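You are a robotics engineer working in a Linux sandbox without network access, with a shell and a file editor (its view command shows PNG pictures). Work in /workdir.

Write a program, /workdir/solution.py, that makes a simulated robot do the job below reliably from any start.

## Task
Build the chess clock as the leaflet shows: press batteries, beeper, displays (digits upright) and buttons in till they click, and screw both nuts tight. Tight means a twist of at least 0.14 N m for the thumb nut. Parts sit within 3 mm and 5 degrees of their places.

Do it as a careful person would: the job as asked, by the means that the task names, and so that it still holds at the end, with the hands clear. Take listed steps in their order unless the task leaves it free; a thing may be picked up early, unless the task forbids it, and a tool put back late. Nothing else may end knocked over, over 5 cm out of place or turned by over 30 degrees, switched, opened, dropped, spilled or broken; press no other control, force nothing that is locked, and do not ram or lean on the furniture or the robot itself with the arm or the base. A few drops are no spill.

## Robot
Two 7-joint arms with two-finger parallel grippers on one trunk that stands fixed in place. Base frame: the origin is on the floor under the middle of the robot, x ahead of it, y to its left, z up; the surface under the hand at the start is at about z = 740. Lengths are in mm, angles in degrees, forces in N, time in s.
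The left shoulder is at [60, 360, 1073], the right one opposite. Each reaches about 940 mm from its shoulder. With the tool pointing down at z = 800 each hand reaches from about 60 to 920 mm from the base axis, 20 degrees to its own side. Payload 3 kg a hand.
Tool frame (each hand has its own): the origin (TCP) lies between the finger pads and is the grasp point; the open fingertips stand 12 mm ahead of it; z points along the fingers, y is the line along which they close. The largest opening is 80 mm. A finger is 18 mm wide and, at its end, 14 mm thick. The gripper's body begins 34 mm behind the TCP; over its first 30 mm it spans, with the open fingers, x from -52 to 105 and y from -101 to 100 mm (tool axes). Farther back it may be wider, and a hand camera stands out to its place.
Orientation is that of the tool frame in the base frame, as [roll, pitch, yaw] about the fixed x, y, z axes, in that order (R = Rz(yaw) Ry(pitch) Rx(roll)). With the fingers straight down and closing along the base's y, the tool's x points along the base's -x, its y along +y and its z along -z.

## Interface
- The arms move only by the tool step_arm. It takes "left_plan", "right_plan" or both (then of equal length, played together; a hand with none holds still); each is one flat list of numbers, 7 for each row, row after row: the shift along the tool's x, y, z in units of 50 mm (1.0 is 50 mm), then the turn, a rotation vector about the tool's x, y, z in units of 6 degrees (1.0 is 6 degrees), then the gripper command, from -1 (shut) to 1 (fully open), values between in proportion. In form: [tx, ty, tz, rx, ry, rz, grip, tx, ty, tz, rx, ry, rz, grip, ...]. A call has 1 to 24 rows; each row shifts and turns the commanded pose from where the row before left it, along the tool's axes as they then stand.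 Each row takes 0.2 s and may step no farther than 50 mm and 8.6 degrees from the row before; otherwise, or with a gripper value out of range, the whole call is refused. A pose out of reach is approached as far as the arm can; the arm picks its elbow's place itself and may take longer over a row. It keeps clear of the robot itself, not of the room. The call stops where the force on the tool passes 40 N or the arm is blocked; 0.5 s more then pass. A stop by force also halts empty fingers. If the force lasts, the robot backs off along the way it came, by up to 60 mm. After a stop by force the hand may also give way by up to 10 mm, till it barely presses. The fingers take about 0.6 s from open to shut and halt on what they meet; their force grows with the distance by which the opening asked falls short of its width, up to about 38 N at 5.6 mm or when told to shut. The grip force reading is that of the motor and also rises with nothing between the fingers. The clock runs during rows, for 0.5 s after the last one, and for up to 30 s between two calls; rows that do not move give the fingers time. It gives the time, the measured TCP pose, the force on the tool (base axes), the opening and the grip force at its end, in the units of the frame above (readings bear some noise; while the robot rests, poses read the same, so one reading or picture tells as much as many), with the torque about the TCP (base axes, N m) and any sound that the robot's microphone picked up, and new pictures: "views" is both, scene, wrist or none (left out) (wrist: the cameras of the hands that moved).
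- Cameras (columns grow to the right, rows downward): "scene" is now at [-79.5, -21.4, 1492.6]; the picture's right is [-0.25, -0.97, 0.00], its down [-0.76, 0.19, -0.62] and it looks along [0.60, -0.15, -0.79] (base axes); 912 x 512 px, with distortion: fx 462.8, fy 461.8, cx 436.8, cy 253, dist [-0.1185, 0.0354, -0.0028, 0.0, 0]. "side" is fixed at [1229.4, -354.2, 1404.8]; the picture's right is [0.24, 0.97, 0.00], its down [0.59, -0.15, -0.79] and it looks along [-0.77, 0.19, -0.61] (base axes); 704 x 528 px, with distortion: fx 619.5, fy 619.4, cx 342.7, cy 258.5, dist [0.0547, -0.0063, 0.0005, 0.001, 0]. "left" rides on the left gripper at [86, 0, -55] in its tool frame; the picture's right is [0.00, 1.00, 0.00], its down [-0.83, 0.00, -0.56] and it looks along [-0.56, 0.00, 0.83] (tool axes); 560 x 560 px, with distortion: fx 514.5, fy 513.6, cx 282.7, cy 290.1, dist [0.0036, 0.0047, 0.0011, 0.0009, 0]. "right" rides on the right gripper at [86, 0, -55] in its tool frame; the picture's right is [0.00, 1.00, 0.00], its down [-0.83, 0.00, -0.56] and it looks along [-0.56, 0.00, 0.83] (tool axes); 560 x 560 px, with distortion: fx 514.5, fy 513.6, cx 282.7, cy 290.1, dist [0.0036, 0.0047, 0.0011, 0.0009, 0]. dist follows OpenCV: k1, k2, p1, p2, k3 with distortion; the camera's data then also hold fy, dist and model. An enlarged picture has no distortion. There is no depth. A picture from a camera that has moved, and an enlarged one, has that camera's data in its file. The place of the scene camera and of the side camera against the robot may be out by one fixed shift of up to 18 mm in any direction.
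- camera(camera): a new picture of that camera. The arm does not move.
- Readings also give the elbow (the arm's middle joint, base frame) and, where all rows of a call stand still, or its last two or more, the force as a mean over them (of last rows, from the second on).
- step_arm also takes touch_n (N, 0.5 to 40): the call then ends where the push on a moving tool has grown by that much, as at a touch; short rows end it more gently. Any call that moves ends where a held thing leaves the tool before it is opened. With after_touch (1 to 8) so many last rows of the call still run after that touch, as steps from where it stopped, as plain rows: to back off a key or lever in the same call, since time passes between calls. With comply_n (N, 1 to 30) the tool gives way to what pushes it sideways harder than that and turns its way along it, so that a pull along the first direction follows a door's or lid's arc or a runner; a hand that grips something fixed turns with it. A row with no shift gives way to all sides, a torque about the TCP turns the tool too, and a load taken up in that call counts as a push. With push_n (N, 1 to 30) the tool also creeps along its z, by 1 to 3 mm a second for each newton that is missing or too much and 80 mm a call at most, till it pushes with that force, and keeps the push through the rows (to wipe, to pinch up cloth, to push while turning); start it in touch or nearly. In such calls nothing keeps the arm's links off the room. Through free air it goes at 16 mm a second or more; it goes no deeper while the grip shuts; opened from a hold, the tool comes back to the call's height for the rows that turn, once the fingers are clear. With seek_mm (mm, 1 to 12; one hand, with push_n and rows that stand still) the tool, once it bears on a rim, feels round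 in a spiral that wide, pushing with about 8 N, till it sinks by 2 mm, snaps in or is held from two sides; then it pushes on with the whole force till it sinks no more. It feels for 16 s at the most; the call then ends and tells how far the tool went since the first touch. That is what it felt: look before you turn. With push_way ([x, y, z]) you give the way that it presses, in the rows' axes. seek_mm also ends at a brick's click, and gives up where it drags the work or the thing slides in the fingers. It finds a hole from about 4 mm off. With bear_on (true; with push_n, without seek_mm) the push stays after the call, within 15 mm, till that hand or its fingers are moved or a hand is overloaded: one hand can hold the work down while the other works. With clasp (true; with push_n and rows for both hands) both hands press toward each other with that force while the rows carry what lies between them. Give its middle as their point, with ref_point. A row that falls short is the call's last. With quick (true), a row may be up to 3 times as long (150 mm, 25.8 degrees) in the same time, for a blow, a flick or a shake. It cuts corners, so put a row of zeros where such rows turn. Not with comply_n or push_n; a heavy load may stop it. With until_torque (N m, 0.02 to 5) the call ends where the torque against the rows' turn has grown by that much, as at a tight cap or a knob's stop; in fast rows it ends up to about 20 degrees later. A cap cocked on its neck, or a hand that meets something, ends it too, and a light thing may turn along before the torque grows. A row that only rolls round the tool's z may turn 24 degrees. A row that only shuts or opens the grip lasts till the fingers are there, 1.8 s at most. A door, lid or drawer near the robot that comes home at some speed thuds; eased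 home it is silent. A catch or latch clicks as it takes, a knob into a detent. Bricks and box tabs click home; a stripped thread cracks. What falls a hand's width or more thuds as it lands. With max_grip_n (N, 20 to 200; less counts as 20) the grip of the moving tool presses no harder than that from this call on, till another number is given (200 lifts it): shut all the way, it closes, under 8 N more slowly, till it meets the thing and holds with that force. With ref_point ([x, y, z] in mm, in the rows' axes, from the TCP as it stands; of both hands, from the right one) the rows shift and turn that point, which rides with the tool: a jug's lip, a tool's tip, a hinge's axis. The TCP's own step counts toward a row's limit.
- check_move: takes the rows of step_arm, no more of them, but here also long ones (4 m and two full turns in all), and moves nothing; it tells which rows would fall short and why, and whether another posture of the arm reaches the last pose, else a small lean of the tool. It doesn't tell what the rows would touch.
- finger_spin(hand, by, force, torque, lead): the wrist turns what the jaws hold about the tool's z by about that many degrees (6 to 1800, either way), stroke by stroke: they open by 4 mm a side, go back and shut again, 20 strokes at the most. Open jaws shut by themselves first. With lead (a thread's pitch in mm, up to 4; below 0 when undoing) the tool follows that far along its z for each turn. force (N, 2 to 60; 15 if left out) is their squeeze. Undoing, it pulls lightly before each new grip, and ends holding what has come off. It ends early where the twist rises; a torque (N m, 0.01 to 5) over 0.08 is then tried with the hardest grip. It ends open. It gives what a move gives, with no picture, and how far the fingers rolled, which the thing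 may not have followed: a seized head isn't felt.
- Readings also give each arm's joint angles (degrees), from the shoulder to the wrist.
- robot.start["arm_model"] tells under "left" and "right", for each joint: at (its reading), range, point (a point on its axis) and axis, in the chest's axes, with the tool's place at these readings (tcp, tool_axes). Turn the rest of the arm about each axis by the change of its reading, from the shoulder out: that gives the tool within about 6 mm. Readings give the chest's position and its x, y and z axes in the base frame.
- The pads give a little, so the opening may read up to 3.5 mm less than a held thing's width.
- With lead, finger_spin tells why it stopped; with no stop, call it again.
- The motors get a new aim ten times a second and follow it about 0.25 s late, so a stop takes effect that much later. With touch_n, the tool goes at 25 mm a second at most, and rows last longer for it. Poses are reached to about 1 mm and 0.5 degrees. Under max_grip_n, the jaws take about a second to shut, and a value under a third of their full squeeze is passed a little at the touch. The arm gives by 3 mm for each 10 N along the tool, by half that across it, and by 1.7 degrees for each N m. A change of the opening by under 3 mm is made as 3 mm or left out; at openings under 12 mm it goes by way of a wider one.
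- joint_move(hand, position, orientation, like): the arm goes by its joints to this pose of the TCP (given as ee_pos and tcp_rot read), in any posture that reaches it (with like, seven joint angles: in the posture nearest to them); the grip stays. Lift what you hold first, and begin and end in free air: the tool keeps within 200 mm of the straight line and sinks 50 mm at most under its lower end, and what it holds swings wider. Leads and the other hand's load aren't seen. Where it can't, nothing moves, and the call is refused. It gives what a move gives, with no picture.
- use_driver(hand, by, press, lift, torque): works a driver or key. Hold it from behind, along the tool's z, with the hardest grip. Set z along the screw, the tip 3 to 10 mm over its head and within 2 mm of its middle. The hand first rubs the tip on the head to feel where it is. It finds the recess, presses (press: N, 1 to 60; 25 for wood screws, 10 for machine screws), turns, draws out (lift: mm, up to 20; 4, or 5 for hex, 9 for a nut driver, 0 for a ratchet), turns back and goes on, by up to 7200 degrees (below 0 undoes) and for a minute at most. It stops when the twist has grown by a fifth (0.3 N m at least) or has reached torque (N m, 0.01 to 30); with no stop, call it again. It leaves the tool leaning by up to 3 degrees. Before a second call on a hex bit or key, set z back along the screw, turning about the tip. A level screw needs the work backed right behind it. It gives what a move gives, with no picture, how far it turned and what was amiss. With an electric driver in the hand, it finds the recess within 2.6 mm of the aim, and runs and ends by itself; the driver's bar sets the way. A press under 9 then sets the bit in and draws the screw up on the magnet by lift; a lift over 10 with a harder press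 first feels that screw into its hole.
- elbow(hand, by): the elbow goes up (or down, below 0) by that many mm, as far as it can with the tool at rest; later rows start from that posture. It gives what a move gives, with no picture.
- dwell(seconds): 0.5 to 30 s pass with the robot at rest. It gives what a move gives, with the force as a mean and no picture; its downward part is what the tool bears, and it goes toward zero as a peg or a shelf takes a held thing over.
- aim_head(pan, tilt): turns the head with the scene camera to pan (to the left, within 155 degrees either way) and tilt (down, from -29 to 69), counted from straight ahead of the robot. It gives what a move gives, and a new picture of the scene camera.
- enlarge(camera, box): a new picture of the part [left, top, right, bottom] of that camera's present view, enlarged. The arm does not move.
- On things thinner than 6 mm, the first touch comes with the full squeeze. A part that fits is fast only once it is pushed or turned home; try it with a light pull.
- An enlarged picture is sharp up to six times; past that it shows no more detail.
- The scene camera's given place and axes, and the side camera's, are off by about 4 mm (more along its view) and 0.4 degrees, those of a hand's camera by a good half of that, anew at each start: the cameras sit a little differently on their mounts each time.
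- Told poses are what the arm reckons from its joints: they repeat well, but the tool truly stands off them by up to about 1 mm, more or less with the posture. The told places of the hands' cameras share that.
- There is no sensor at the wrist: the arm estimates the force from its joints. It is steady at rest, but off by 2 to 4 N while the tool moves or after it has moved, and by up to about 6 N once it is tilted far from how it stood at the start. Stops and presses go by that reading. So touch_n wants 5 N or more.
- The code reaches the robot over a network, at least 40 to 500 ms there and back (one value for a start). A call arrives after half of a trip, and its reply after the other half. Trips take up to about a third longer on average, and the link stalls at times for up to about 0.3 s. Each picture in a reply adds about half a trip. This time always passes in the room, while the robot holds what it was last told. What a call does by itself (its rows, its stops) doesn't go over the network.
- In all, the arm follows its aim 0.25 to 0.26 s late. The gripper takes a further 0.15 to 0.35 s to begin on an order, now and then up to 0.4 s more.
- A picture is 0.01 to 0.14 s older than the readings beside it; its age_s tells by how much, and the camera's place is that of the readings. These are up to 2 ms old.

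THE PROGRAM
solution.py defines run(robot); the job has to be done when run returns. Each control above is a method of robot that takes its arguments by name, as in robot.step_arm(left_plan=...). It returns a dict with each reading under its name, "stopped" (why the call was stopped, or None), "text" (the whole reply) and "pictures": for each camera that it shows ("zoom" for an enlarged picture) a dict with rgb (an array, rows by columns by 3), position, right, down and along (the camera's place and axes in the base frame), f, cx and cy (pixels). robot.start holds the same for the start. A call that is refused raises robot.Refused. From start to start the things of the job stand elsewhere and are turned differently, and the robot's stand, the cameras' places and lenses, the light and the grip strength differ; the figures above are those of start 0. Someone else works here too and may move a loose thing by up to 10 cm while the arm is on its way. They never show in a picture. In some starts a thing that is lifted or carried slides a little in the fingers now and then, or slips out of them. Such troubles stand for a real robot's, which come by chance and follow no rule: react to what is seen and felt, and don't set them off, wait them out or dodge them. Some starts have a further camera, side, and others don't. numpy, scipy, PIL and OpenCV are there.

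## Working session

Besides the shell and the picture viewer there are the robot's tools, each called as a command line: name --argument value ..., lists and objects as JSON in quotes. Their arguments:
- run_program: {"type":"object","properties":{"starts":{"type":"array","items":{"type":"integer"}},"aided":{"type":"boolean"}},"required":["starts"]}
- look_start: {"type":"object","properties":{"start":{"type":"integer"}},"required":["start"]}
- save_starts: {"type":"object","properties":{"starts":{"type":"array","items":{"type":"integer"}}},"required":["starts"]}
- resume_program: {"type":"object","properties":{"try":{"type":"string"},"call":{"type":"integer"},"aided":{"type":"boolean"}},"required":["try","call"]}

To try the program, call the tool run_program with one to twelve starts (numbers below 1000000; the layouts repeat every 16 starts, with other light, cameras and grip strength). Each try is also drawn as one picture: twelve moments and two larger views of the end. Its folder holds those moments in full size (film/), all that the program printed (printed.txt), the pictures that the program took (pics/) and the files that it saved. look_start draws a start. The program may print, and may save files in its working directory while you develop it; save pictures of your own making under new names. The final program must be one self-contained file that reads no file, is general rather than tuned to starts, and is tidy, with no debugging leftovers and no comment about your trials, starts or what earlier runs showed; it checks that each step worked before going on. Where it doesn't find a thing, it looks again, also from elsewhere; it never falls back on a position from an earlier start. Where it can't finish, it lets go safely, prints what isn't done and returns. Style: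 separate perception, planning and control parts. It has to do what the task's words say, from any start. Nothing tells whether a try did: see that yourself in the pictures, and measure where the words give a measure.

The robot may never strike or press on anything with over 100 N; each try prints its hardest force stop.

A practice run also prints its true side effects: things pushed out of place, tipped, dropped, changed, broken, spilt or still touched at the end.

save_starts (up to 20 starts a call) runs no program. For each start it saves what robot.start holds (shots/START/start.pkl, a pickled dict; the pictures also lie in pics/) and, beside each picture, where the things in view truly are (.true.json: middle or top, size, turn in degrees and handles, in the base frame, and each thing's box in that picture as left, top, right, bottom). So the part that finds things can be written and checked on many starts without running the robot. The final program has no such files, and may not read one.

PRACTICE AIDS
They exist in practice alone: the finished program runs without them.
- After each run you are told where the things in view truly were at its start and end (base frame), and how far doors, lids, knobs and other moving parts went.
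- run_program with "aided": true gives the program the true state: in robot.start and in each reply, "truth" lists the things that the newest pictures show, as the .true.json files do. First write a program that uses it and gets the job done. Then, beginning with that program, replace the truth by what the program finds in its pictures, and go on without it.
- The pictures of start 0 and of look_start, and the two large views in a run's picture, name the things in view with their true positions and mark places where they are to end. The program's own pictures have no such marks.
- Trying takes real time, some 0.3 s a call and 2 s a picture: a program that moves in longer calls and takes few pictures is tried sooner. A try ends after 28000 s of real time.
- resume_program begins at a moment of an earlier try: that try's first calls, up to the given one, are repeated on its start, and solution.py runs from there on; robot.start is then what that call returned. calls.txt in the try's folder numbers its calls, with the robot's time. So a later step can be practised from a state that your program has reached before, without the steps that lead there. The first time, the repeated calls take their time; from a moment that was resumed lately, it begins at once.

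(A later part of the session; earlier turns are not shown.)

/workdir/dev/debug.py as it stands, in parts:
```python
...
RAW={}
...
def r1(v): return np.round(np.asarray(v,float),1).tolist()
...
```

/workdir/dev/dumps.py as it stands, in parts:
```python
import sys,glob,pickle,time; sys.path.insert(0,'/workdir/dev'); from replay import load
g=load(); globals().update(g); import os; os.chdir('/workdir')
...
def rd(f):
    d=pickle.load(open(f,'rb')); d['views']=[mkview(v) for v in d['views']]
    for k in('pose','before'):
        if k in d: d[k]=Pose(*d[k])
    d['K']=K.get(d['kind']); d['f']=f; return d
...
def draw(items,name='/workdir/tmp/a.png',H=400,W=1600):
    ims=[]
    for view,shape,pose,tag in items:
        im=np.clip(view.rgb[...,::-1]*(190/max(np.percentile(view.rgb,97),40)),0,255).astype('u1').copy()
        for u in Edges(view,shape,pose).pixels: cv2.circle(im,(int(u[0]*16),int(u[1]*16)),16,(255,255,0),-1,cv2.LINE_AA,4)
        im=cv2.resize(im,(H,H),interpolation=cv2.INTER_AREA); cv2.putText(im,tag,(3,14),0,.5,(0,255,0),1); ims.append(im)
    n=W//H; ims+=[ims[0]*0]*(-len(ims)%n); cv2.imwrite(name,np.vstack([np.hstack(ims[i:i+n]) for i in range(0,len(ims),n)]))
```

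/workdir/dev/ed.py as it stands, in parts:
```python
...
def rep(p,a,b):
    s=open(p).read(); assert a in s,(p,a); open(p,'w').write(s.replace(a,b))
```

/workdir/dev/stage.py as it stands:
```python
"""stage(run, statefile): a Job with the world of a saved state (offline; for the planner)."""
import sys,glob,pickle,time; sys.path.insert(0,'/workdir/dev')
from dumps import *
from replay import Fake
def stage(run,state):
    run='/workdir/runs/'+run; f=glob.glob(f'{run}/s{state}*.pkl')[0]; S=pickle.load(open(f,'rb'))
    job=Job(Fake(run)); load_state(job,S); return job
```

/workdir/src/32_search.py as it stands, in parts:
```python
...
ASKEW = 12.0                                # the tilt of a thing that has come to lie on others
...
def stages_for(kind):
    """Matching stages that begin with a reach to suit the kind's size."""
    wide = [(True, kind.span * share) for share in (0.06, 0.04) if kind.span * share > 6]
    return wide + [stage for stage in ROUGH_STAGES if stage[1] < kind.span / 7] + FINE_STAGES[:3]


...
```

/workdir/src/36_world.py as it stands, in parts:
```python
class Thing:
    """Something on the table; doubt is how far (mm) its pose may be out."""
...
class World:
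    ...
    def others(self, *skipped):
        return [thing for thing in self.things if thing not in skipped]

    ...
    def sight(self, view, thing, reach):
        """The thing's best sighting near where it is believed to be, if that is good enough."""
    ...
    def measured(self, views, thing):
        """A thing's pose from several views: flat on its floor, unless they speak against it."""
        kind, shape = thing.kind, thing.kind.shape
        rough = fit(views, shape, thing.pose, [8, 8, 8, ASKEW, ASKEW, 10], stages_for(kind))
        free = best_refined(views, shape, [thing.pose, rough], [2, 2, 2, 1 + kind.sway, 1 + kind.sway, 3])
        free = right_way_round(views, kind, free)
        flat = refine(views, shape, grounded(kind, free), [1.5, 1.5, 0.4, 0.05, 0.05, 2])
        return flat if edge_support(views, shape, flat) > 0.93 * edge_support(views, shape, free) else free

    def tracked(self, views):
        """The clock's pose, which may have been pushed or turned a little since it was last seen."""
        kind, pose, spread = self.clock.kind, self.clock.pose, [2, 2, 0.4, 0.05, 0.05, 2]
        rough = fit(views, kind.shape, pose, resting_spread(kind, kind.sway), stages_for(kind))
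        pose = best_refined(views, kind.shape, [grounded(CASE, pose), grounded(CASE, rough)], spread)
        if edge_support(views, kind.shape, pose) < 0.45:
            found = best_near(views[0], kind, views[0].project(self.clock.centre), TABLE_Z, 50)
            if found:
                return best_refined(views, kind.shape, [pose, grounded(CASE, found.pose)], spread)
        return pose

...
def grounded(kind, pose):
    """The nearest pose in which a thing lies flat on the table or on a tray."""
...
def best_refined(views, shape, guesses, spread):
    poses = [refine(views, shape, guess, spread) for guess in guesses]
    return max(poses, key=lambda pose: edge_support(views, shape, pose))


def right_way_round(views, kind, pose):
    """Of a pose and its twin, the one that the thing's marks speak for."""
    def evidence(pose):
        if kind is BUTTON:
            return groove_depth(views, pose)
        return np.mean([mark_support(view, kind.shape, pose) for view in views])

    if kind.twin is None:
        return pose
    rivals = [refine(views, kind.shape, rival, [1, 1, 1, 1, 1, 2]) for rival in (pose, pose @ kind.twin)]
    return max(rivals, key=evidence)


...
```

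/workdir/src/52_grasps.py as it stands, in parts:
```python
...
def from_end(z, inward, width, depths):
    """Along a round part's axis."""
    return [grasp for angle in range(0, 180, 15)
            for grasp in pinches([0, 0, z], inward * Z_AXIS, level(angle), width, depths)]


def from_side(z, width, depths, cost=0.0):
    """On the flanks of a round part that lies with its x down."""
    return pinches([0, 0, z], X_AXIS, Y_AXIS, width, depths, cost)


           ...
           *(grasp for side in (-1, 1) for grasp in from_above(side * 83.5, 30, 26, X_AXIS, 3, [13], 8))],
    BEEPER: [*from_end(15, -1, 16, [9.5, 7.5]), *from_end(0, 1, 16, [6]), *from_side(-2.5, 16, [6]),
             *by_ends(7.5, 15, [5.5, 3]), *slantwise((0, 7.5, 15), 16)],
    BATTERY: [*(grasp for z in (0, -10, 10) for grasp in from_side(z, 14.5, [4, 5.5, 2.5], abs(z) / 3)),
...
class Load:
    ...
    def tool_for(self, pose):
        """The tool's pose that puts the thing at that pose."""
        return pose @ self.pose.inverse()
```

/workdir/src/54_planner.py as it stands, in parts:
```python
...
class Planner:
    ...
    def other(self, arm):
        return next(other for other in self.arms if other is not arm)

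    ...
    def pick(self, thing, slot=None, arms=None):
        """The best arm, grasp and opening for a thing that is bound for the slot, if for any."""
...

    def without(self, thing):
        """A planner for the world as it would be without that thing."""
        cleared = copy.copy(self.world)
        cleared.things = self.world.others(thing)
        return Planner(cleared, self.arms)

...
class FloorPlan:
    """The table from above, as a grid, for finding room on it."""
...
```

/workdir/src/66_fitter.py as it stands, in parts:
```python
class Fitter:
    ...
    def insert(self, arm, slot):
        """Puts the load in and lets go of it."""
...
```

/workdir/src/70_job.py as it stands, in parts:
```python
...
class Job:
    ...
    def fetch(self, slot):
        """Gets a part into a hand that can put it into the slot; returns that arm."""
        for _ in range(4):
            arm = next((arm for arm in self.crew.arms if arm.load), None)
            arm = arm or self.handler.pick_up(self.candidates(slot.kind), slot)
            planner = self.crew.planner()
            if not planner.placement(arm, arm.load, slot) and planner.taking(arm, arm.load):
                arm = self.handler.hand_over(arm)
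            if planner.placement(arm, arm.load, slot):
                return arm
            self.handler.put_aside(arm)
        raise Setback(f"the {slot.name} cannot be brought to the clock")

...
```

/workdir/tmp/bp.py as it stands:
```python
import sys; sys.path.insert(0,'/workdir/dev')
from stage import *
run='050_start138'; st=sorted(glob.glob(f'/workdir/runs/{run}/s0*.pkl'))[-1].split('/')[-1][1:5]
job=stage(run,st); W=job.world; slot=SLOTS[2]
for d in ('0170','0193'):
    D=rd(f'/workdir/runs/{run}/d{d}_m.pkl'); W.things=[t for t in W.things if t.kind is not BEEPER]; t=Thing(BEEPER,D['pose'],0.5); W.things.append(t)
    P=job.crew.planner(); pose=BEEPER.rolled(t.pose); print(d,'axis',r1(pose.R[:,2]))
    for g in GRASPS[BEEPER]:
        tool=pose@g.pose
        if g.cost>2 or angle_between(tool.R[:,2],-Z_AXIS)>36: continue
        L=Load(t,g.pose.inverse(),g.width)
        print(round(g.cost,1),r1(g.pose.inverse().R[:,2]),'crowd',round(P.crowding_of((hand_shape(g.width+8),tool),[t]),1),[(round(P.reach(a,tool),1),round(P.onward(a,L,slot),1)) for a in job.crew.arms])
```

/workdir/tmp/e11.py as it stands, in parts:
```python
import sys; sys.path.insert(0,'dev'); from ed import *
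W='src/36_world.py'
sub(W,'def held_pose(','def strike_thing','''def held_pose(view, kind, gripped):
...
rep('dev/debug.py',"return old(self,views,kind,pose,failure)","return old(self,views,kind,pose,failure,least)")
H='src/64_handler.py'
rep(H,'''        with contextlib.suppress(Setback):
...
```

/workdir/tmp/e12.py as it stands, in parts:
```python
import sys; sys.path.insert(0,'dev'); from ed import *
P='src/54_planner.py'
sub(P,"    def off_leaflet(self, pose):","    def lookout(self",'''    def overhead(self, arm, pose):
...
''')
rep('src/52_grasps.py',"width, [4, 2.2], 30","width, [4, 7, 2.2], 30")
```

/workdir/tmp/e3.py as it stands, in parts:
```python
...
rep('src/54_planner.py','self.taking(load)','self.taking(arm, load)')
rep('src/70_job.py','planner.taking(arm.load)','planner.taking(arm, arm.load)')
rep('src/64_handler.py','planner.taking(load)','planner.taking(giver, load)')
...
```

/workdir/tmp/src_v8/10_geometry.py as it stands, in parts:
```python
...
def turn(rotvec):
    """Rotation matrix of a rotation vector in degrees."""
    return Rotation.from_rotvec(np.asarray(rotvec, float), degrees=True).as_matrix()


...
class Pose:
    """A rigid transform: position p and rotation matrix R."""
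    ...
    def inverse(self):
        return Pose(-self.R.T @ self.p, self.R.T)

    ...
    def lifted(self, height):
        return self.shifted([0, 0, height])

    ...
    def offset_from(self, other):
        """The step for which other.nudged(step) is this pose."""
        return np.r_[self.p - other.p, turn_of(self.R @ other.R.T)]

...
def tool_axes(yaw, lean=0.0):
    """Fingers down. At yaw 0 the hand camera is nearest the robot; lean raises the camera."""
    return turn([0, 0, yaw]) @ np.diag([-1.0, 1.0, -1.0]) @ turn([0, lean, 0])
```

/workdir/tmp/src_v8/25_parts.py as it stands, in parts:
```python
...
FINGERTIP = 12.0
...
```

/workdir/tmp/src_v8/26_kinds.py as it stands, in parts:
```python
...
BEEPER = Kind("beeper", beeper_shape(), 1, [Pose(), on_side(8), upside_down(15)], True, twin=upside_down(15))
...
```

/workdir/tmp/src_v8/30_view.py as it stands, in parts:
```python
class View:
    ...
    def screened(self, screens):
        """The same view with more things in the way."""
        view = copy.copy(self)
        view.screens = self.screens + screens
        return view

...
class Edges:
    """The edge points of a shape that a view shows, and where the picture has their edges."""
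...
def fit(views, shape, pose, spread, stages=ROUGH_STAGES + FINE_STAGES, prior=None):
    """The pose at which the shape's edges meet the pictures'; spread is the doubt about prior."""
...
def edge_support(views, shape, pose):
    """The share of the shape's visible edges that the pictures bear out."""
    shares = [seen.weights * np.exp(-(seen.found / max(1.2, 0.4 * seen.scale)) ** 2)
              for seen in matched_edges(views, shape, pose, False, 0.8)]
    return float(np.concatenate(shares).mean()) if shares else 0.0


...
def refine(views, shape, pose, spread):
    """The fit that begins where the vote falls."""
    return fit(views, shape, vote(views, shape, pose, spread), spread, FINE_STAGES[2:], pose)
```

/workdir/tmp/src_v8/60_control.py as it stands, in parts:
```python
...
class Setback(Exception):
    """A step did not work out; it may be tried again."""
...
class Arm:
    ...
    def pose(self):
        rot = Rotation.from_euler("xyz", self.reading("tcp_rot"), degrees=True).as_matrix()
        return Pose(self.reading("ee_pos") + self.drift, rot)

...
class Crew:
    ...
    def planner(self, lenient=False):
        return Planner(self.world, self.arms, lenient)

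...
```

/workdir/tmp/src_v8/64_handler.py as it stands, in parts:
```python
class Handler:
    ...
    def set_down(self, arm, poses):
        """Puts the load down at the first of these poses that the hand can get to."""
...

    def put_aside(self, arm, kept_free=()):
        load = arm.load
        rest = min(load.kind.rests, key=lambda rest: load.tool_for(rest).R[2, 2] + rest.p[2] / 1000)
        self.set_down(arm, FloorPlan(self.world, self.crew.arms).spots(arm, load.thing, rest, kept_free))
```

```bash
cd /workdir; ls runs/050_start128 | grep -E "02(0|1)" ; python dev/m.py 520 1600 runs/050_start128/o0206_c.jpg runs/050_start128/o0215_h_board.jpg runs/050_start128/o0218_h_board.jpg; sed -n 1,60p src/25_parts.py | grep -n "def board_shape" -A22; grep -n "def board_shape" -A22 src/25_parts.py
```

```text
d0203_m.pkl
d0215_h.pkl
d0218_h.pkl
o0203_m_board.jpg
o0206_c.jpg
o0215_h_board.jpg
o0216_t.jpg
o0218_h_board.jpg
46:def board_shape():
47-    shape = Shape("green", 2.0)
48-    shape.box(0, 0, 160, 60, 0, 2)
49-    shape.rect(0, 0, 160, 60, 2, 3)
50-    shape.block(0, 12, 15.9, 24.1, 2, 14, "black", 0.5)
51-    for side in (-1, 1):
52-        shape.spot(side * 73, -18, 3, 2, "other")
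53-        shape.patch(side * 42, 12, 44, 6, 2, "brass")
54-        for x in (13, 39):
55-            shape.lathe(side * x, -18, [(2.5, 2), (2.5, 8), (1.6, 9)], [2], "any")
56-        for end in (-1, 1):
57-            shape.block(side * 42 + end * 30.3, 12, 2, 28.6, 2, 5, "black")
58-            for y in (-1.3, 25.3):
59-                shape.block(side * 42 + end * 20.8, y, 18, 2, 2, 5, "black")
60-    return shape
46:def board_shape():
47-    shape = Shape("green", 2.0)
48-    shape.box(0, 0, 160, 60, 0, 2)
49-    shape.rect(0, 0, 160, 60, 2, 3)
50-    shape.block(0, 12, 15.9, 24.1, 2, 14, "black", 0.5)
51-    for side in (-1, 1):
52-        shape.spot(side * 73, -18, 3, 2, "other")
53-        shape.patch(side * 42, 12, 44, 6, 2, "brass")
54-        for x in (13, 39):
55-            shape.lathe(side * x, -18, [(2.5, 2), (2.5, 8), (1.6, 9)], [2], "any")
56-        for end in (-1, 1):
57-            shape.block(side * 42 + end * 30.3, 12, 2, 28.6, 2, 5, "black")
58-            for y in (-1.3, 25.3):
59-                shape.block(side * 42 + end * 20.8, y, 18, 2, 2, 5, "black")
60-    return shape
61-
62-
63-def display_shape():
64-    """Its marks lie on strokes of "5:00" where the face would be blank if it were upside down."""
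65-    shape = Shape("black", 1.5)
66-    shape.block(0, 0, 58, 24, 0, 14, radius=1.1)
67-    shape.rect(0, 0, 58, 24, 0, radius=-1.1)
68-    shape.patch(0, 0, 54.9, 20.9, 14, "glass")
```

View /workdir/tmp/a.png

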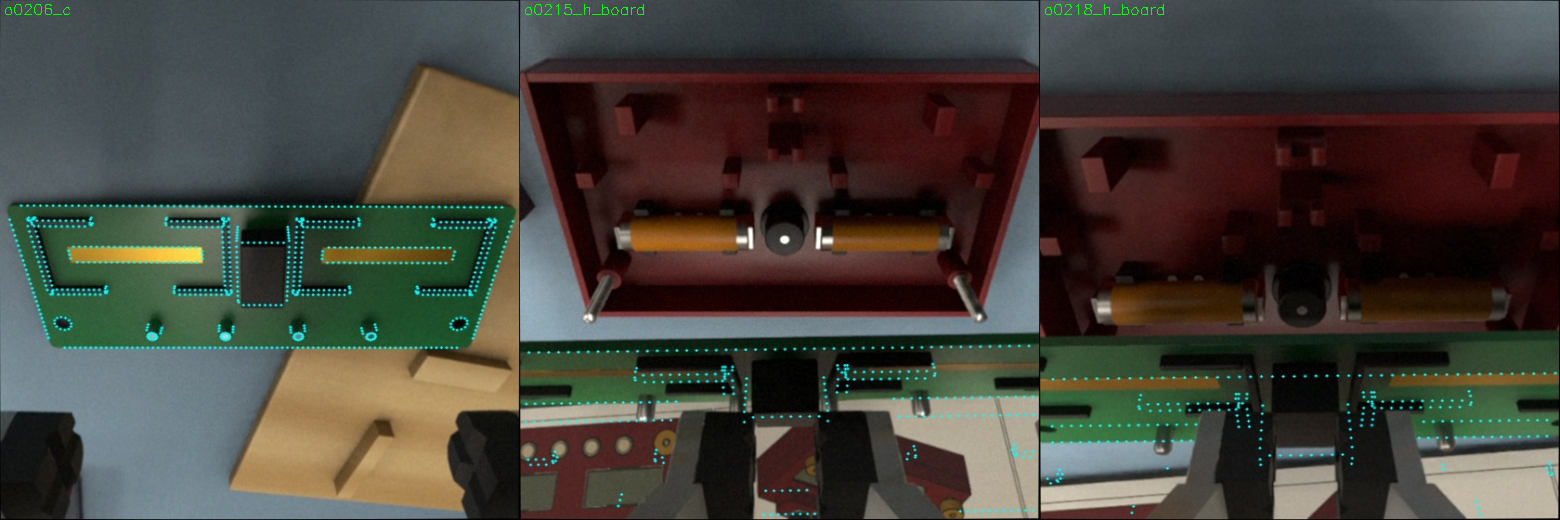

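```bash
cd /workdir; for f in runs/04[2-9]_*/notes.txt runs/050_*/notes.txt; do awk -v f=$f '/grip .* (board|cover)/{w=$4" "$5} /held (board|cover)/{print substr(f,6,14), w, $(NF-1), $NF}' $f; done > tmp/hb.txt; awk '{k=$2" "int($3/4)*4; s=$NF; sl=0; if(s=="SLID"){s=$(NF-1); sl=1}; sub("sup","",s); n[k]++; S[k]+=sl; if(s<0.5) l[k]++; if(!(k in m)||s<m[k]) m[k]=s} END{for(k in n) print k, n[k], "slid",S[k],"low",l[k]+0,"min",m[k]}' tmp/hb.txt; grep SLID tmp/hb.txt | head -40
cat > tmp/hd.py <<'E'
import sys; sys.path.insert(0,'/workdir/dev')
from dumps import *
items=[]
for f in ('d0215_h','d0218_h'):
    D=rd(f'/workdir/runs/050_start128/{f}.pkl'); view=D['views'][0]; kind=D['K']; gripped=D['before']
    shape, pivot = kind.shape, Pose([0, 0, FINGERTIP / 2])
    enough = 0.6 * len(Edges(view, shape, gripped)) + 1
    def support(pose): return edge_support([view], shape, pose) * min(len(Edges(view, shape, pose)) / enough, 1)
    t=time.time()
    twisted = [pivot @ Pose([x, 0, z], turn([0, angle, 0])) @ pivot.inverse() @ gripped
               for x, z, angle in itertools.product((-6, 0, 6), (-6, 0, 6), range(-48, 49, 16))]
    R=sorted(((support(P),P) for P in (refine([view], shape, guess, [2.5, 0.4, 2.5, 0.3, 5, 0.3]) for guess in twisted)),key=lambda a:-a[0])
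    print(time.time()-t)
    for s,P in R[:4]: print(round(s,2),round(edge_support([view],shape,P),2),r1(P.offset_from(gripped)))
    items.append((view,shape,R[0][1],f))
draw(items,H=560,W=1120)
E
python tmp/hd.py
```

```text
board 12 91 slid 2 low 7 min 0.36
cover 20 72 slid 2 low 0 min 0.58
042_start60/no board 12.9 sup0.52 SLID
042_start60/no cover 23.4 sup0.79 SLID
042_start73/no cover 23.4 sup0.82 SLID
050_start128/n board 12.8 sup0.39 SLID
2.808990240097046
0.57 0.57 [4.1, -0.0, 10.6, 0.9, 40.4, -0.4]
0.56 0.56 [9.1, -0.1, 12.6, 0.8, 31.1, -0.5]
0.48 0.48 [1.6, 0.0, -4.9, 0.6, -17.1, -0.8]
0.47 0.47 [15.8, -0.2, 6.4, 0.9, 31.9, -0.4]
2.656735420227051
0.61 0.61 [5.8, -0.0, 13.5, 0.7, 41.8, -0.3]
0.61 0.61 [4.8, 0.0, 14.4, 0.7, 41.8, -0.3]
0.61 0.61 [3.7, 0.1, 10.7, 0.6, 18.4, -0.3]
0.6 0.6 [0.5, 0.0, 1.8, 0.7, 36.1, -0.3]
```

View /workdir/tmp/a.png

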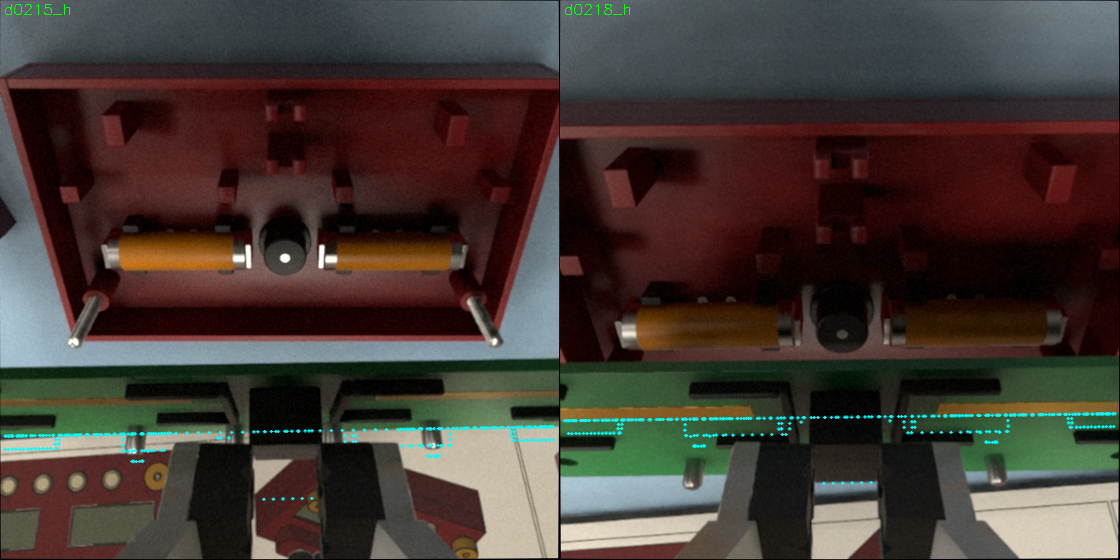

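```bash
cd /workdir; python - <<'E'
import glob,re,collections,numpy as np
S=collections.defaultdict(list); low=[]
for f in sorted(glob.glob('runs/04[2-9]_*/notes.txt')+glob.glob('runs/050_*/notes.txt')):
    for l in open(f):
        m=re.match(r'\[(\d+)\]\s+measured (.*?) \[.*sup \[(.*)\]',l)
        if m:
            s=np.mean([float(x) for x in m[3].split(',')]); S[m[2]].append(s)
            if s<0.5: low.append((f.split('/')[1],m[1],m[2],round(s,2)))
for k,v in S.items(): print(k,len(v),np.round(np.percentile(v,[1,5,25,50]),2))
print(len(low)); print(low)
E
```

```text
battery 170 [0.59 0.64 0.76 0.84]
beeper 60 [0.28 0.58 0.67 0.74]
board 49 [0.41 0.51 0.66 0.73]
display 129 [0.56 0.62 0.68 0.73]
button 293 [0.43 0.66 0.76 0.84]
rocker bar 54 [0.45 0.51 0.79 0.85]
cover 45 [0.61 0.66 0.74 0.8 ]
nut 88 [0.57 0.62 0.7  0.74]
white plunger 54 [0.57 0.64 0.71 0.79]
black plunger 62 [0.57 0.57 0.75 0.81]
case 15 [0.5  0.6  0.68 0.74]
14
[('047_start74', '119', 'beeper', np.float64(0.2)), ('047_start79', '221', 'display', np.float64(0.38)), ('049_start119', '378', 'board', np.float64(0.46)), ('049_start120', '125', 'case', np.float64(0.48)), ('049_start120', '328', 'board', np.float64(0.36)), ('049_start120', '354', 'board', np.float64(0.47)), ('049_start127', '656', 'button', np.float64(0.47)), ('049_start127', '749', 'button', np.float64(0.4)), ('049_start127', '853', 'button', np.float64(0.43)), ('049_start127', '873', 'button', np.float64(0.37)), ('050_start131', '961', 'rocker bar', np.float64(0.45)), ('050_start131', '1053', 'rocker bar', np.float64(0.45)), ('050_start138', '274', 'beeper', np.float64(0.34)), ('050_start139', '568', 'button', np.float64(0.31))]
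```

```bash
cd /workdir; cp -r src tmp/src_v9; cat dev/ed.py; python - <<'E'
import sys; sys.path.insert(0,'dev'); from ed import *
p='src/36_world.py'
rep(p,'''        """A thing's pose from several views: flat on its floor, unless they speak against it."""
        kind, shape = thing.kind, thing.kind.shape
        rough = fit(views, shape, thing.pose, [8, 8, 8, ASKEW, ASKEW, 10], stages_for(kind))
        free = best_refined(views, shape, [thing.pose, rough], [2, 2, 2, 1 + kind.sway, 1 + kind.sway, 3])
        free = right_way_round(views, kind, free)
        flat = refine(views, shape, grounded(kind, free), [1.5, 1.5, 0.4, 0.05, 0.05, 2])
        return flat if edge_support(views, shape, flat) > 0.93 * edge_support(views, shape, free) else free
''','''        """A thing's pose from several views; if they hardly bear it out, each is searched for a better one."""
        support = functools.partial(edge_support, views, thing.kind.shape)
        poses = [triangulated(views, thing.kind, thing.pose)]
        if support(poses[0]) < 0.55:
            sightings = (self.sight(view, thing, 6) for view in views)
            poses += [triangulated(views, thing.kind, sighting.pose) for sighting in sightings if sighting]
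        return max(poses, key=support)
''')
rep(p,'''def right_way_round(''','''def triangulated(views, kind, guess):
    """The pose that a guess leads to: flat on its floor, unless the views speak against it."""
    shape = kind.shape
    rough = fit(views, shape, guess, [8, 8, 8, ASKEW, ASKEW, 10], stages_for(kind))
    free = best_refined(views, shape, [guess, rough], [2, 2, 2, 1 + kind.sway, 1 + kind.sway, 3])
    free = right_way_round(views, kind, free)
    flat = refine(views, shape, grounded(kind, free), [1.5, 1.5, 0.4, 0.05, 0.05, 2])
    return flat if edge_support(views, shape, flat) > 0.93 * edge_support(views, shape, free) else free


def right_way_round(''')
E
cat > tmp/ms.py <<'E'
import sys; sys.path.insert(0,'/workdir/dev')
from stage import *
C=[('047_start74',119),('047_start79',221),('049_start120',328),('049_start127',656),('049_start127',749),('049_start127',853),('049_start127',873),('050_start131',961),('050_start138',274),('050_start139',568)]
items=[]
for run,n in C:
    sts=[s for s in sorted(glob.glob(f'/workdir/runs/{run}/s[0-9]*.pkl')) if int(s.split('/')[-1][1:5])<=n]
    job=stage(run,sts[-1].split('/')[-1][1:5]); W=job.world
    D=rd(f'/workdir/runs/{run}/d{n:04d}_m.pkl'); t=Thing(D['K'],D['before'])
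    W.things=[o for o in W.things if not(o.kind is t.kind and (t.kind.count==1 or np.linalg.norm(o.centre-t.centre)<20))]+[t]
    t0=time.time(); P=RAW['measured'](W,D['views'],t); sh=t.kind.shape
    print(run,n,t.kind.name,'old %.2f new %.2f'%(edge_support(D['views'],sh,D['pose']),edge_support(D['views'],sh,P)),P,'%.1fs'%(time.time()-t0))
    items+=[(v,sh,P,f'{run} {n}') for v in D['views']]
draw(items,H=260,W=1600)
E
python tmp/ms.py
```

```text
def sub(p,a,b,new):
    s=open(p).read(); i=s.index(a); j=s.index(b,i) if b else len(s); open(p,'w').write(s[:i]+new+s[j:])
def rep(p,a,b):
    s=open(p).read(); assert a in s,(p,a); open(p,'w').write(s.replace(a,b))
047_start74 119 beeper old 0.21 new 0.63 at [757.1 344.9 748.4], turned -2.7, tilted 0.0 1.4s
047_start79 221 display old 0.38 new 0.44 at [625.2  82.2 761.1], turned -177.8, tilted 71.0 2.5s
049_start120 328 board old 0.37 new 0.37 at [607.2 401.8 750.5], turned 166.5, tilted 11.9 1.7s
049_start127 656 button old 0.47 new 0.47 at [596.8 -26.1 748.3], turned 4.6, tilted 0.0 2.0s
049_start127 749 button old 0.40 new 0.43 at [599.9 -29.4 765.3], turned 178.6, tilted 165.9 2.5s
049_start127 853 button old 0.43 new 0.43 at [610.8 -34.4 735.6], turned -1.9, tilted 14.6 2.0s
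049_start127 873 button old 0.37 new 0.39 at [603.  -31.4 743.4], turned -0.3, tilted 12.4 1.9s
050_start131 961 rocker bar old 0.46 new 0.82 at [623.1 -36.5 772.4], turned 0.8, tilted 30.0 2.0s
050_start138 274 beeper old 0.33 new 0.74 at [559.6  40.2 747.4], turned 90.2, tilted 90.0 1.4s
050_start139 568 button old 0.31 new 0.58 at [601.1 -75.8 746.9], turned 126.0, tilted 90.0 1.9s
```

View /workdir/tmp/a.png

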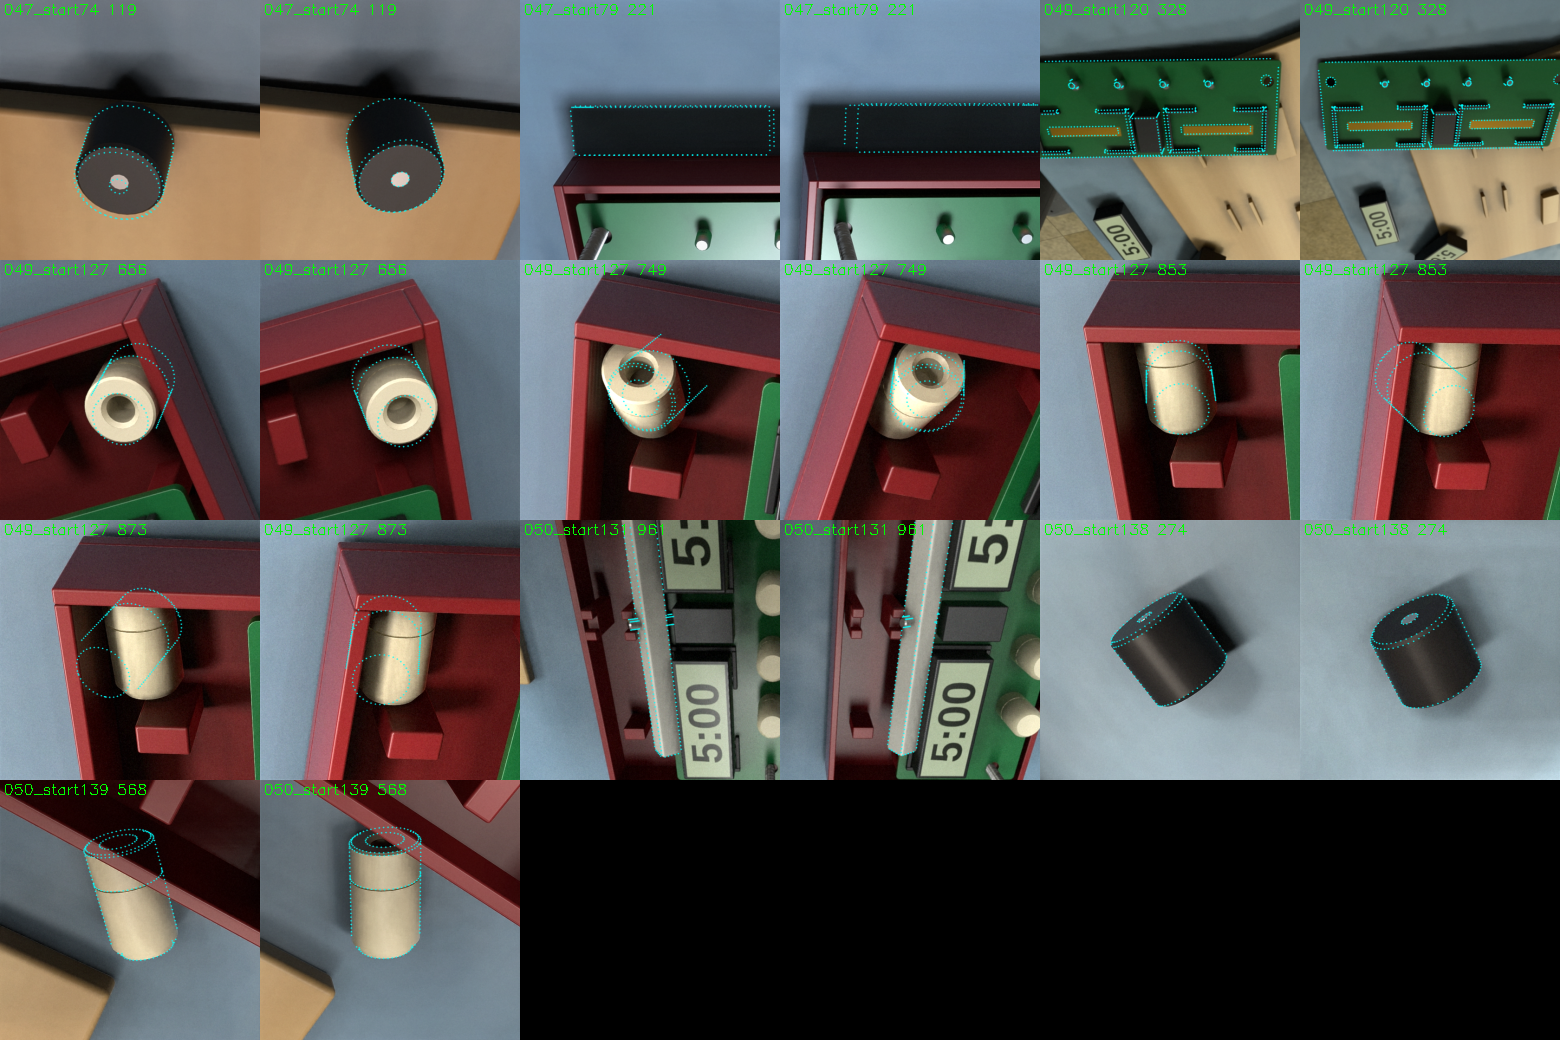

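```bash
cd /workdir; sed -e "s/t0=time.time(); P=/D['views']=[v.screened([W.clock.screen]) for v in D['views']]; t0=time.time(); P=/" tmp/ms.py > tmp/ms2.py; python tmp/ms2.py
```

```text
047_start74 119 beeper old 0.21 new 0.63 at [757.1 344.9 748.4], turned -2.7, tilted 0.0 1.7s
047_start79 221 display old 0.38 new 0.44 at [625.2  82.2 761.1], turned -177.8, tilted 71.0 2.5s
049_start120 328 board old 0.37 new 0.37 at [607.2 401.8 750.5], turned 166.5, tilted 11.9 1.8s
049_start127 656 button old 0.55 new 0.53 at [596.8 -26.2 748.2], turned 7.9, tilted 0.0 2.3s
049_start127 749 button old 0.41 new 0.52 at [609.9 -27.7 752.7], turned 26.5, tilted 90.3 2.6s
049_start127 853 button old 0.44 new 0.94 at [590.9 -32.2 752.3], turned -174.4, tilted 90.2 1.9s
049_start127 873 button old 0.35 new 0.90 at [591.1 -32.  752.1], turned 58.1, tilted 89.6 2.0s
050_start131 961 rocker bar old 0.54 new 0.61 at [631.7 -36.2 757.6], turned 0.9, tilted 0.3 0.2s
050_start138 274 beeper old 0.33 new 0.74 at [559.6  40.2 747.4], turned 90.2, tilted 90.0 1.6s
050_start139 568 button old 0.32 new 0.95 at [601.1 -75.8 746.9], turned 126.2, tilted 90.0 1.7s
```

View /workdir/tmp/a.png

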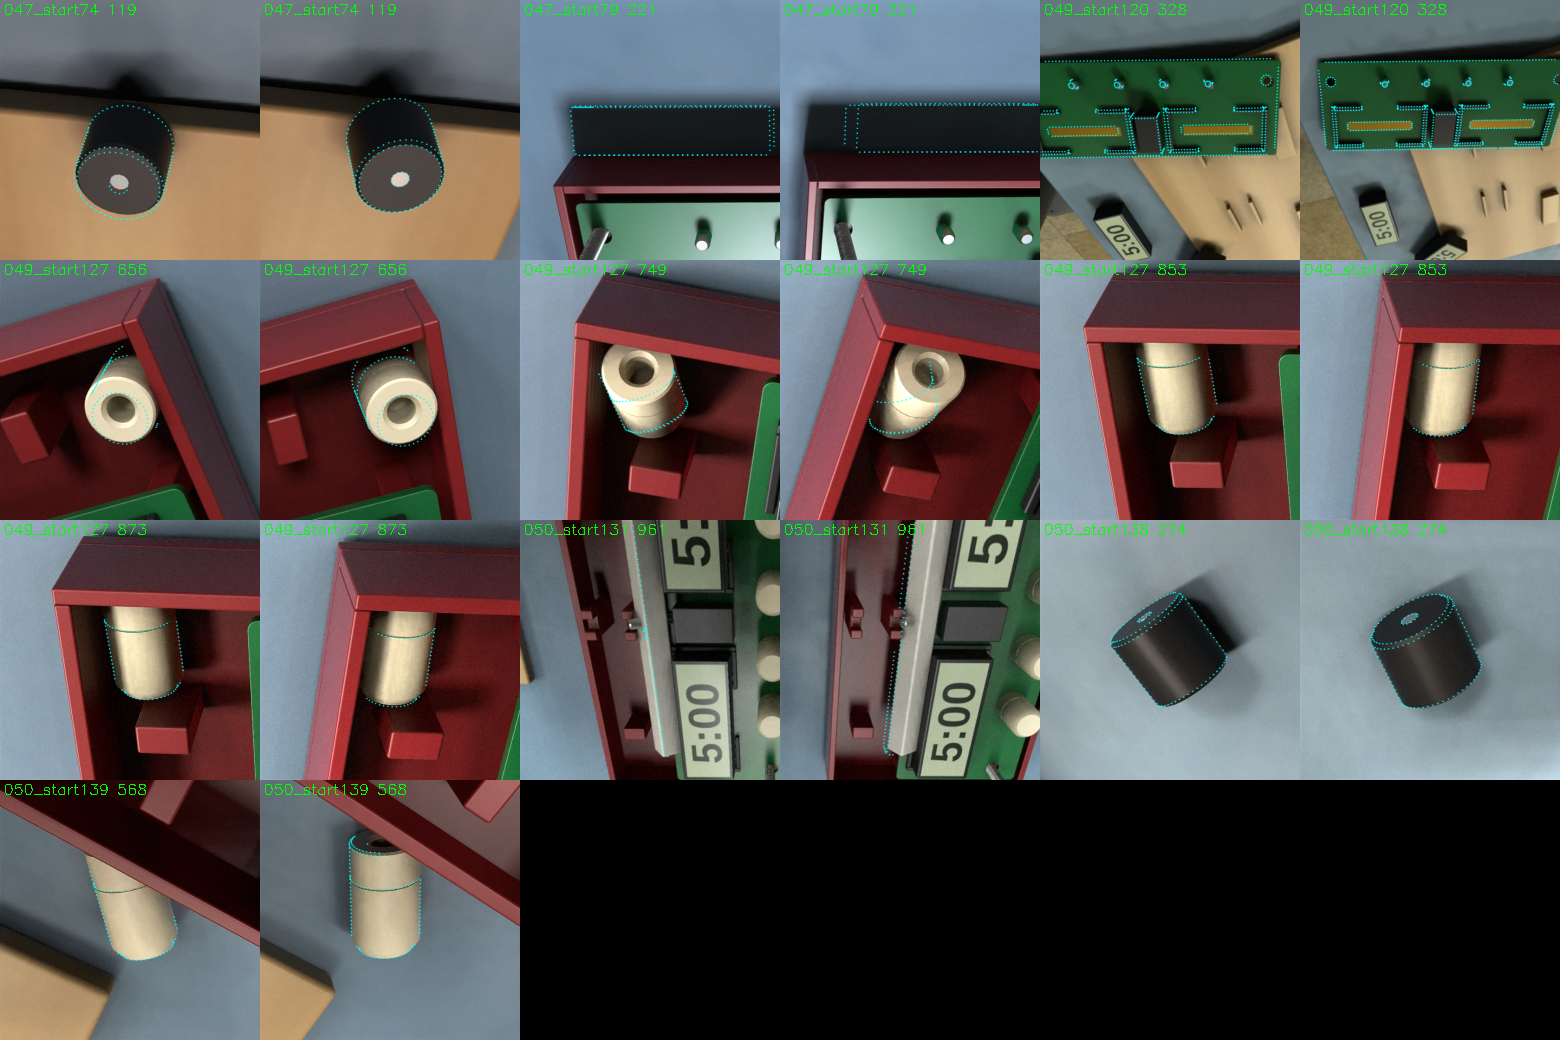

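```bash
cd /workdir; python - <<'E'
import sys; sys.path.insert(0,'dev'); from ed import *
p='src/36_world.py'
sub(p,'''        support = functools.partial(edge_support, views, thing.kind.shape)''','''    def tracked''','''        kind, poses = thing.kind, [triangulated(views, thing.kind, thing.pose)]
        if edge_support(views, kind.shape, poses[0]) < 0.55:
            views = [view.screened([other.screen for other in self.others(thing) if other.kind.large])
                     for view in views]
            sightings = (self.sight(view, thing, 6) for view in views)
            poses += [triangulated(views, kind, sighting.pose) for sighting in sightings if sighting]
        return max(poses, key=lambda pose: edge_support(views, kind.shape, pose))

''')
p='src/52_grasps.py'
rep(p,'''    BEEPER: [*from_end(15, -1, 16, [9.5, 7.5]), *from_end(0, 1, 16, [6]), *from_side(-2.5, 16, [6]),
''','''    BEEPER: [*from_end(15, -1, 16, [9.5, 7.5, 6]), *from_end(0, 1, 16, [6]), *from_side(-2.5, 16, [6, 3.5]),
''')
rep(p,'''        return pose @ self.pose.inverse()
''','''        return pose @ self.pose.inverse()

    def rests(self):
        """Poses over a level surface at z = 0 to let go at: the handiest rest, and as it hangs in an upright hand."""
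        rest = min(self.kind.rests, key=lambda rest: self.tool_for(rest).R[2, 2] + rest.p[2] / 1000)
        hanging = Pose([0, 0, 0], tool_axes(0)) @ self.pose
        return rest, hanging.lifted(max(-hanging(self.kind.shape.corners)[:, 2].min(), FINGERTIP + 1))
''')
p='src/64_handler.py'
sub(p,'''    def put_aside(''',None,'''    def put_aside(self, arm, kept_free=(), slot=None):
        """Sets the load down on a free spot; with a slot, if possible where a new grasp can take it there."""
        load, plan = arm.load, FloorPlan(self.world, self.crew.arms)
        spots, makeshifts = (plan.spots(arm, load.thing, rest, kept_free) for rest in load.rests())
        staging = self.crew.planner().staging(load.kind, spots[::25], slot) if slot else []
        self.set_down(arm, [*staging, *spots, *makeshifts])


''')
p='src/54_planner.py'
rep(p,'''    def without(self, thing):''','''    def staging(self, kind, poses, slot):
        """Those of the poses from which a part can be taken on to the slot, the handiest first."""
        picks = filter(None, (self.pick(Thing(kind, pose), slot) for pose in poses))
        return [pick.thing.pose for pick in sorted(picks, key=lambda pick: pick.cost)]

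    def without(self, thing):''')
p='src/70_job.py'
rep(p,'''            self.handler.put_aside(arm)
        raise Setback(f"the {slot.name} cannot''','''            self.handler.put_aside(arm, slot=slot)
        raise Setback(f"the {slot.name} cannot''')
E
python tmp/ms.py; tail -5 src/64_handler.py | cat -A | cut -c1-60 | tail -4; python tmp/bp.py; grep -n "def tool_axes" -A6 src/*.py
```

```text
047_start74 119 beeper old 0.21 new 0.63 at [757.1 344.9 748.4], turned 0.4, tilted 0.0 1.9s
047_start79 221 display old 0.38 new 0.44 at [625.2  82.2 761.1], turned -177.8, tilted 71.0 2.8s
049_start120 328 board old 0.37 new 0.37 at [607.2 401.8 750.5], turned 166.5, tilted 11.9 2.4s
049_start127 656 button old 0.47 new 0.47 at [596.8 -26.1 748.3], turned 4.6, tilted 0.0 2.9s
049_start127 749 button old 0.40 new 0.35 at [609.9 -27.7 752.7], turned 26.5, tilted 90.3 2.9s
049_start127 853 button old 0.43 new 0.40 at [590.9 -32.2 752.3], turned -174.4, tilted 90.2 2.4s
049_start127 873 button old 0.37 new 0.38 at [591.1 -32.  752.1], turned 58.1, tilted 89.6 2.4s
050_start131 961 rocker bar old 0.46 new 0.31 at [631.6 -36.2 757.6], turned 0.9, tilted 0.4 2.1s
050_start138 274 beeper old 0.33 new 0.74 at [559.6  40.2 747.4], turned 90.2, tilted 90.0 1.7s
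050_start139 568 button old 0.31 new 0.57 at [601.1 -75.8 746.9], turned 126.2, tilted 90.0 2.2s
        staging = self.crew.planner().staging(load.kind, spo
        self.set_down(arm, [*staging, *spots, *makeshifts])$
$
$
0170 axis [-0.9, 0.3, 0.0]
0.0 [-1.0, 0.0, 0.0] crowd 3.5 [(1.5, np.float64(8.7)), (np.float64(inf), np.float64(8.9))]
0.0 [1.0, 0.0, 0.0] crowd 3.5 [(0.8, 25.0), (np.float64(inf), 25.0)]
2.0 [-1.0, 0.0, 0.2] crowd 3.4 [(1.6, np.float64(10.3)), (np.float64(inf), np.float64(10.5))]
2.0 [1.0, 0.0, -0.2] crowd 4.9 [(1.0, 25.0), (np.float64(6.0), 25.0)]
2.0 [-1.0, 0.0, -0.2] crowd 4.9 [(1.6, 25.0), (np.float64(5.8), 25.0)]
2.0 [1.0, 0.0, 0.2] crowd 3.4 [(0.9, 25.0), (np.float64(inf), 25.0)]
1.5 [-1.0, 0.0, 0.0] crowd 3.5 [(1.5, np.float64(8.7)), (np.float64(inf), np.float64(8.9))]
1.5 [1.0, 0.0, 0.0] crowd 3.5 [(0.8, 25.0), (np.float64(inf), 25.0)]
2.0 [0.0, 1.0, 0.0] crowd 2.2 [(1.5, 25.0), (np.float64(inf), 25.0)]
2.0 [0.0, -1.0, 0.0] crowd 2.2 [(0.8, 25.0), (np.float64(inf), 25.0)]
0193 axis [-0.0, -1.0, -0.0]
0.0 [-1.0, 0.0, 0.0] crowd inf [(1.0, np.float64(8.7)), (6.8, np.float64(8.9))]
0.0 [1.0, 0.0, 0.0] crowd inf [(5.9, 25.0), (1.1, 25.0)]
2.0 [-1.0, 0.0, 0.2] crowd 8.5 [(1.3, np.float64(10.3)), (7.7, np.float64(10.5))]
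2.0 [1.0, 0.0, -0.2] crowd 5.6 [(7.7, 25.0), (1.3, 25.0)]
2.0 [-1.0, 0.0, -0.2] crowd 5.6 [(1.1, 25.0), (5.1, 25.0)]
2.0 [1.0, 0.0, 0.2] crowd 8.5 [(2.9, 25.0), (1.2, 25.0)]
1.5 [-1.0, 0.0, 0.0] crowd 6.2 [(1.0, np.float64(8.7)), (6.8, np.float64(8.9))]
1.5 [1.0, 0.0, 0.0] crowd 6.2 [(5.9, 25.0), (1.1, 25.0)]
2.0 [0.0, 1.0, 0.0] crowd 0.0 [(1.4, 25.0), (1.4, 25.0)]
2.0 [0.0, -1.0, 0.0] crowd 0.0 [(1.3, 25.0), (1.4, 25.0)]
src/10_geometry.py:108:def tool_axes(yaw, lean=0.0):
src/10_geometry.py-109-    """Fingers down. At yaw 0 the hand camera is nearest the robot; lean raises the camera."""
src/10_geometry.py-110-    return turn([0, 0, yaw]) @ np.diag([-1.0, 1.0, -1.0]) @ turn([0, lean, 0])
src/10_geometry.py-111-
src/10_geometry.py-112-
```

```bash
cd /workdir; python - <<'E'
import sys; sys.path.insert(0,'dev'); from ed import *
p='src/36_world.py'
sub(p,'''        kind, poses = thing.kind, [triangulated''','''    def tracked''','''        kind, shape = thing.kind, thing.kind.shape
        poses = [triangulated(views, kind, thing.pose)]
        if edge_support(views, shape, poses[0]) > 0.55:
            return poses[0]
        screened = [view.screened([other.screen for other in self.others(thing) if other.kind.large]) for view in views]
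        sightings = filter(None, (self.sight(view, thing, 6) for view in [*views, *screened]))
        poses += [triangulated(screened, kind, sighting.pose) for sighting in sightings]
        return max(poses, key=lambda pose: edge_support([*views, *screened], shape, pose))

''')
E
python tmp/ms.py; sed -n 19,24p src/30_view.py; sed -n 217,223p src/30_view.py
```

```text
047_start74 119 beeper old 0.21 new 0.63 at [757.1 344.9 748.4], turned 0.4, tilted 0.0 3.5s
047_start79 221 display old 0.38 new 0.44 at [625.2  82.2 761.1], turned -177.8, tilted 71.0 5.1s
049_start120 328 board old 0.37 new 0.37 at [607.2 401.8 750.5], turned 166.5, tilted 11.9 4.8s
049_start127 656 button old 0.47 new 0.47 at [596.8 -26.1 748.3], turned 4.6, tilted 0.0 5.5s
049_start127 749 button old 0.40 new 0.44 at [597.5 -30.6 764.9], turned 180.0, tilted 171.7 6.8s
049_start127 853 button old 0.43 new 0.40 at [590.9 -32.2 752.3], turned -174.4, tilted 90.2 4.3s
049_start127 873 button old 0.37 new 0.38 at [591.1 -32.  752.1], turned 58.1, tilted 89.6 5.1s
050_start131 961 rocker bar old 0.46 new 0.81 at [623.1 -36.5 772.2], turned 0.8, tilted 30.6 5.4s
050_start138 274 beeper old 0.33 new 0.74 at [559.6  40.2 747.4], turned 90.2, tilted 90.0 3.3s
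050_start139 568 button old 0.31 new 0.57 at [601.1 -75.8 746.9], turned 126.2, tilted 90.0 4.6s
    def screened(self, screens):
        """The same view with more things in the way."""
        view = copy.copy(self)
        view.screens = self.screens + screens
        return view

def edge_support(views, shape, pose):
    """The share of the shape's visible edges that the pictures bear out."""
    shares = [seen.weights * np.exp(-(seen.found / max(1.2, 0.4 * seen.scale)) ** 2)
              for seen in matched_edges(views, shape, pose, False, 0.8)]
    return float(np.concatenate(shares).mean()) if shares else 0.0
```

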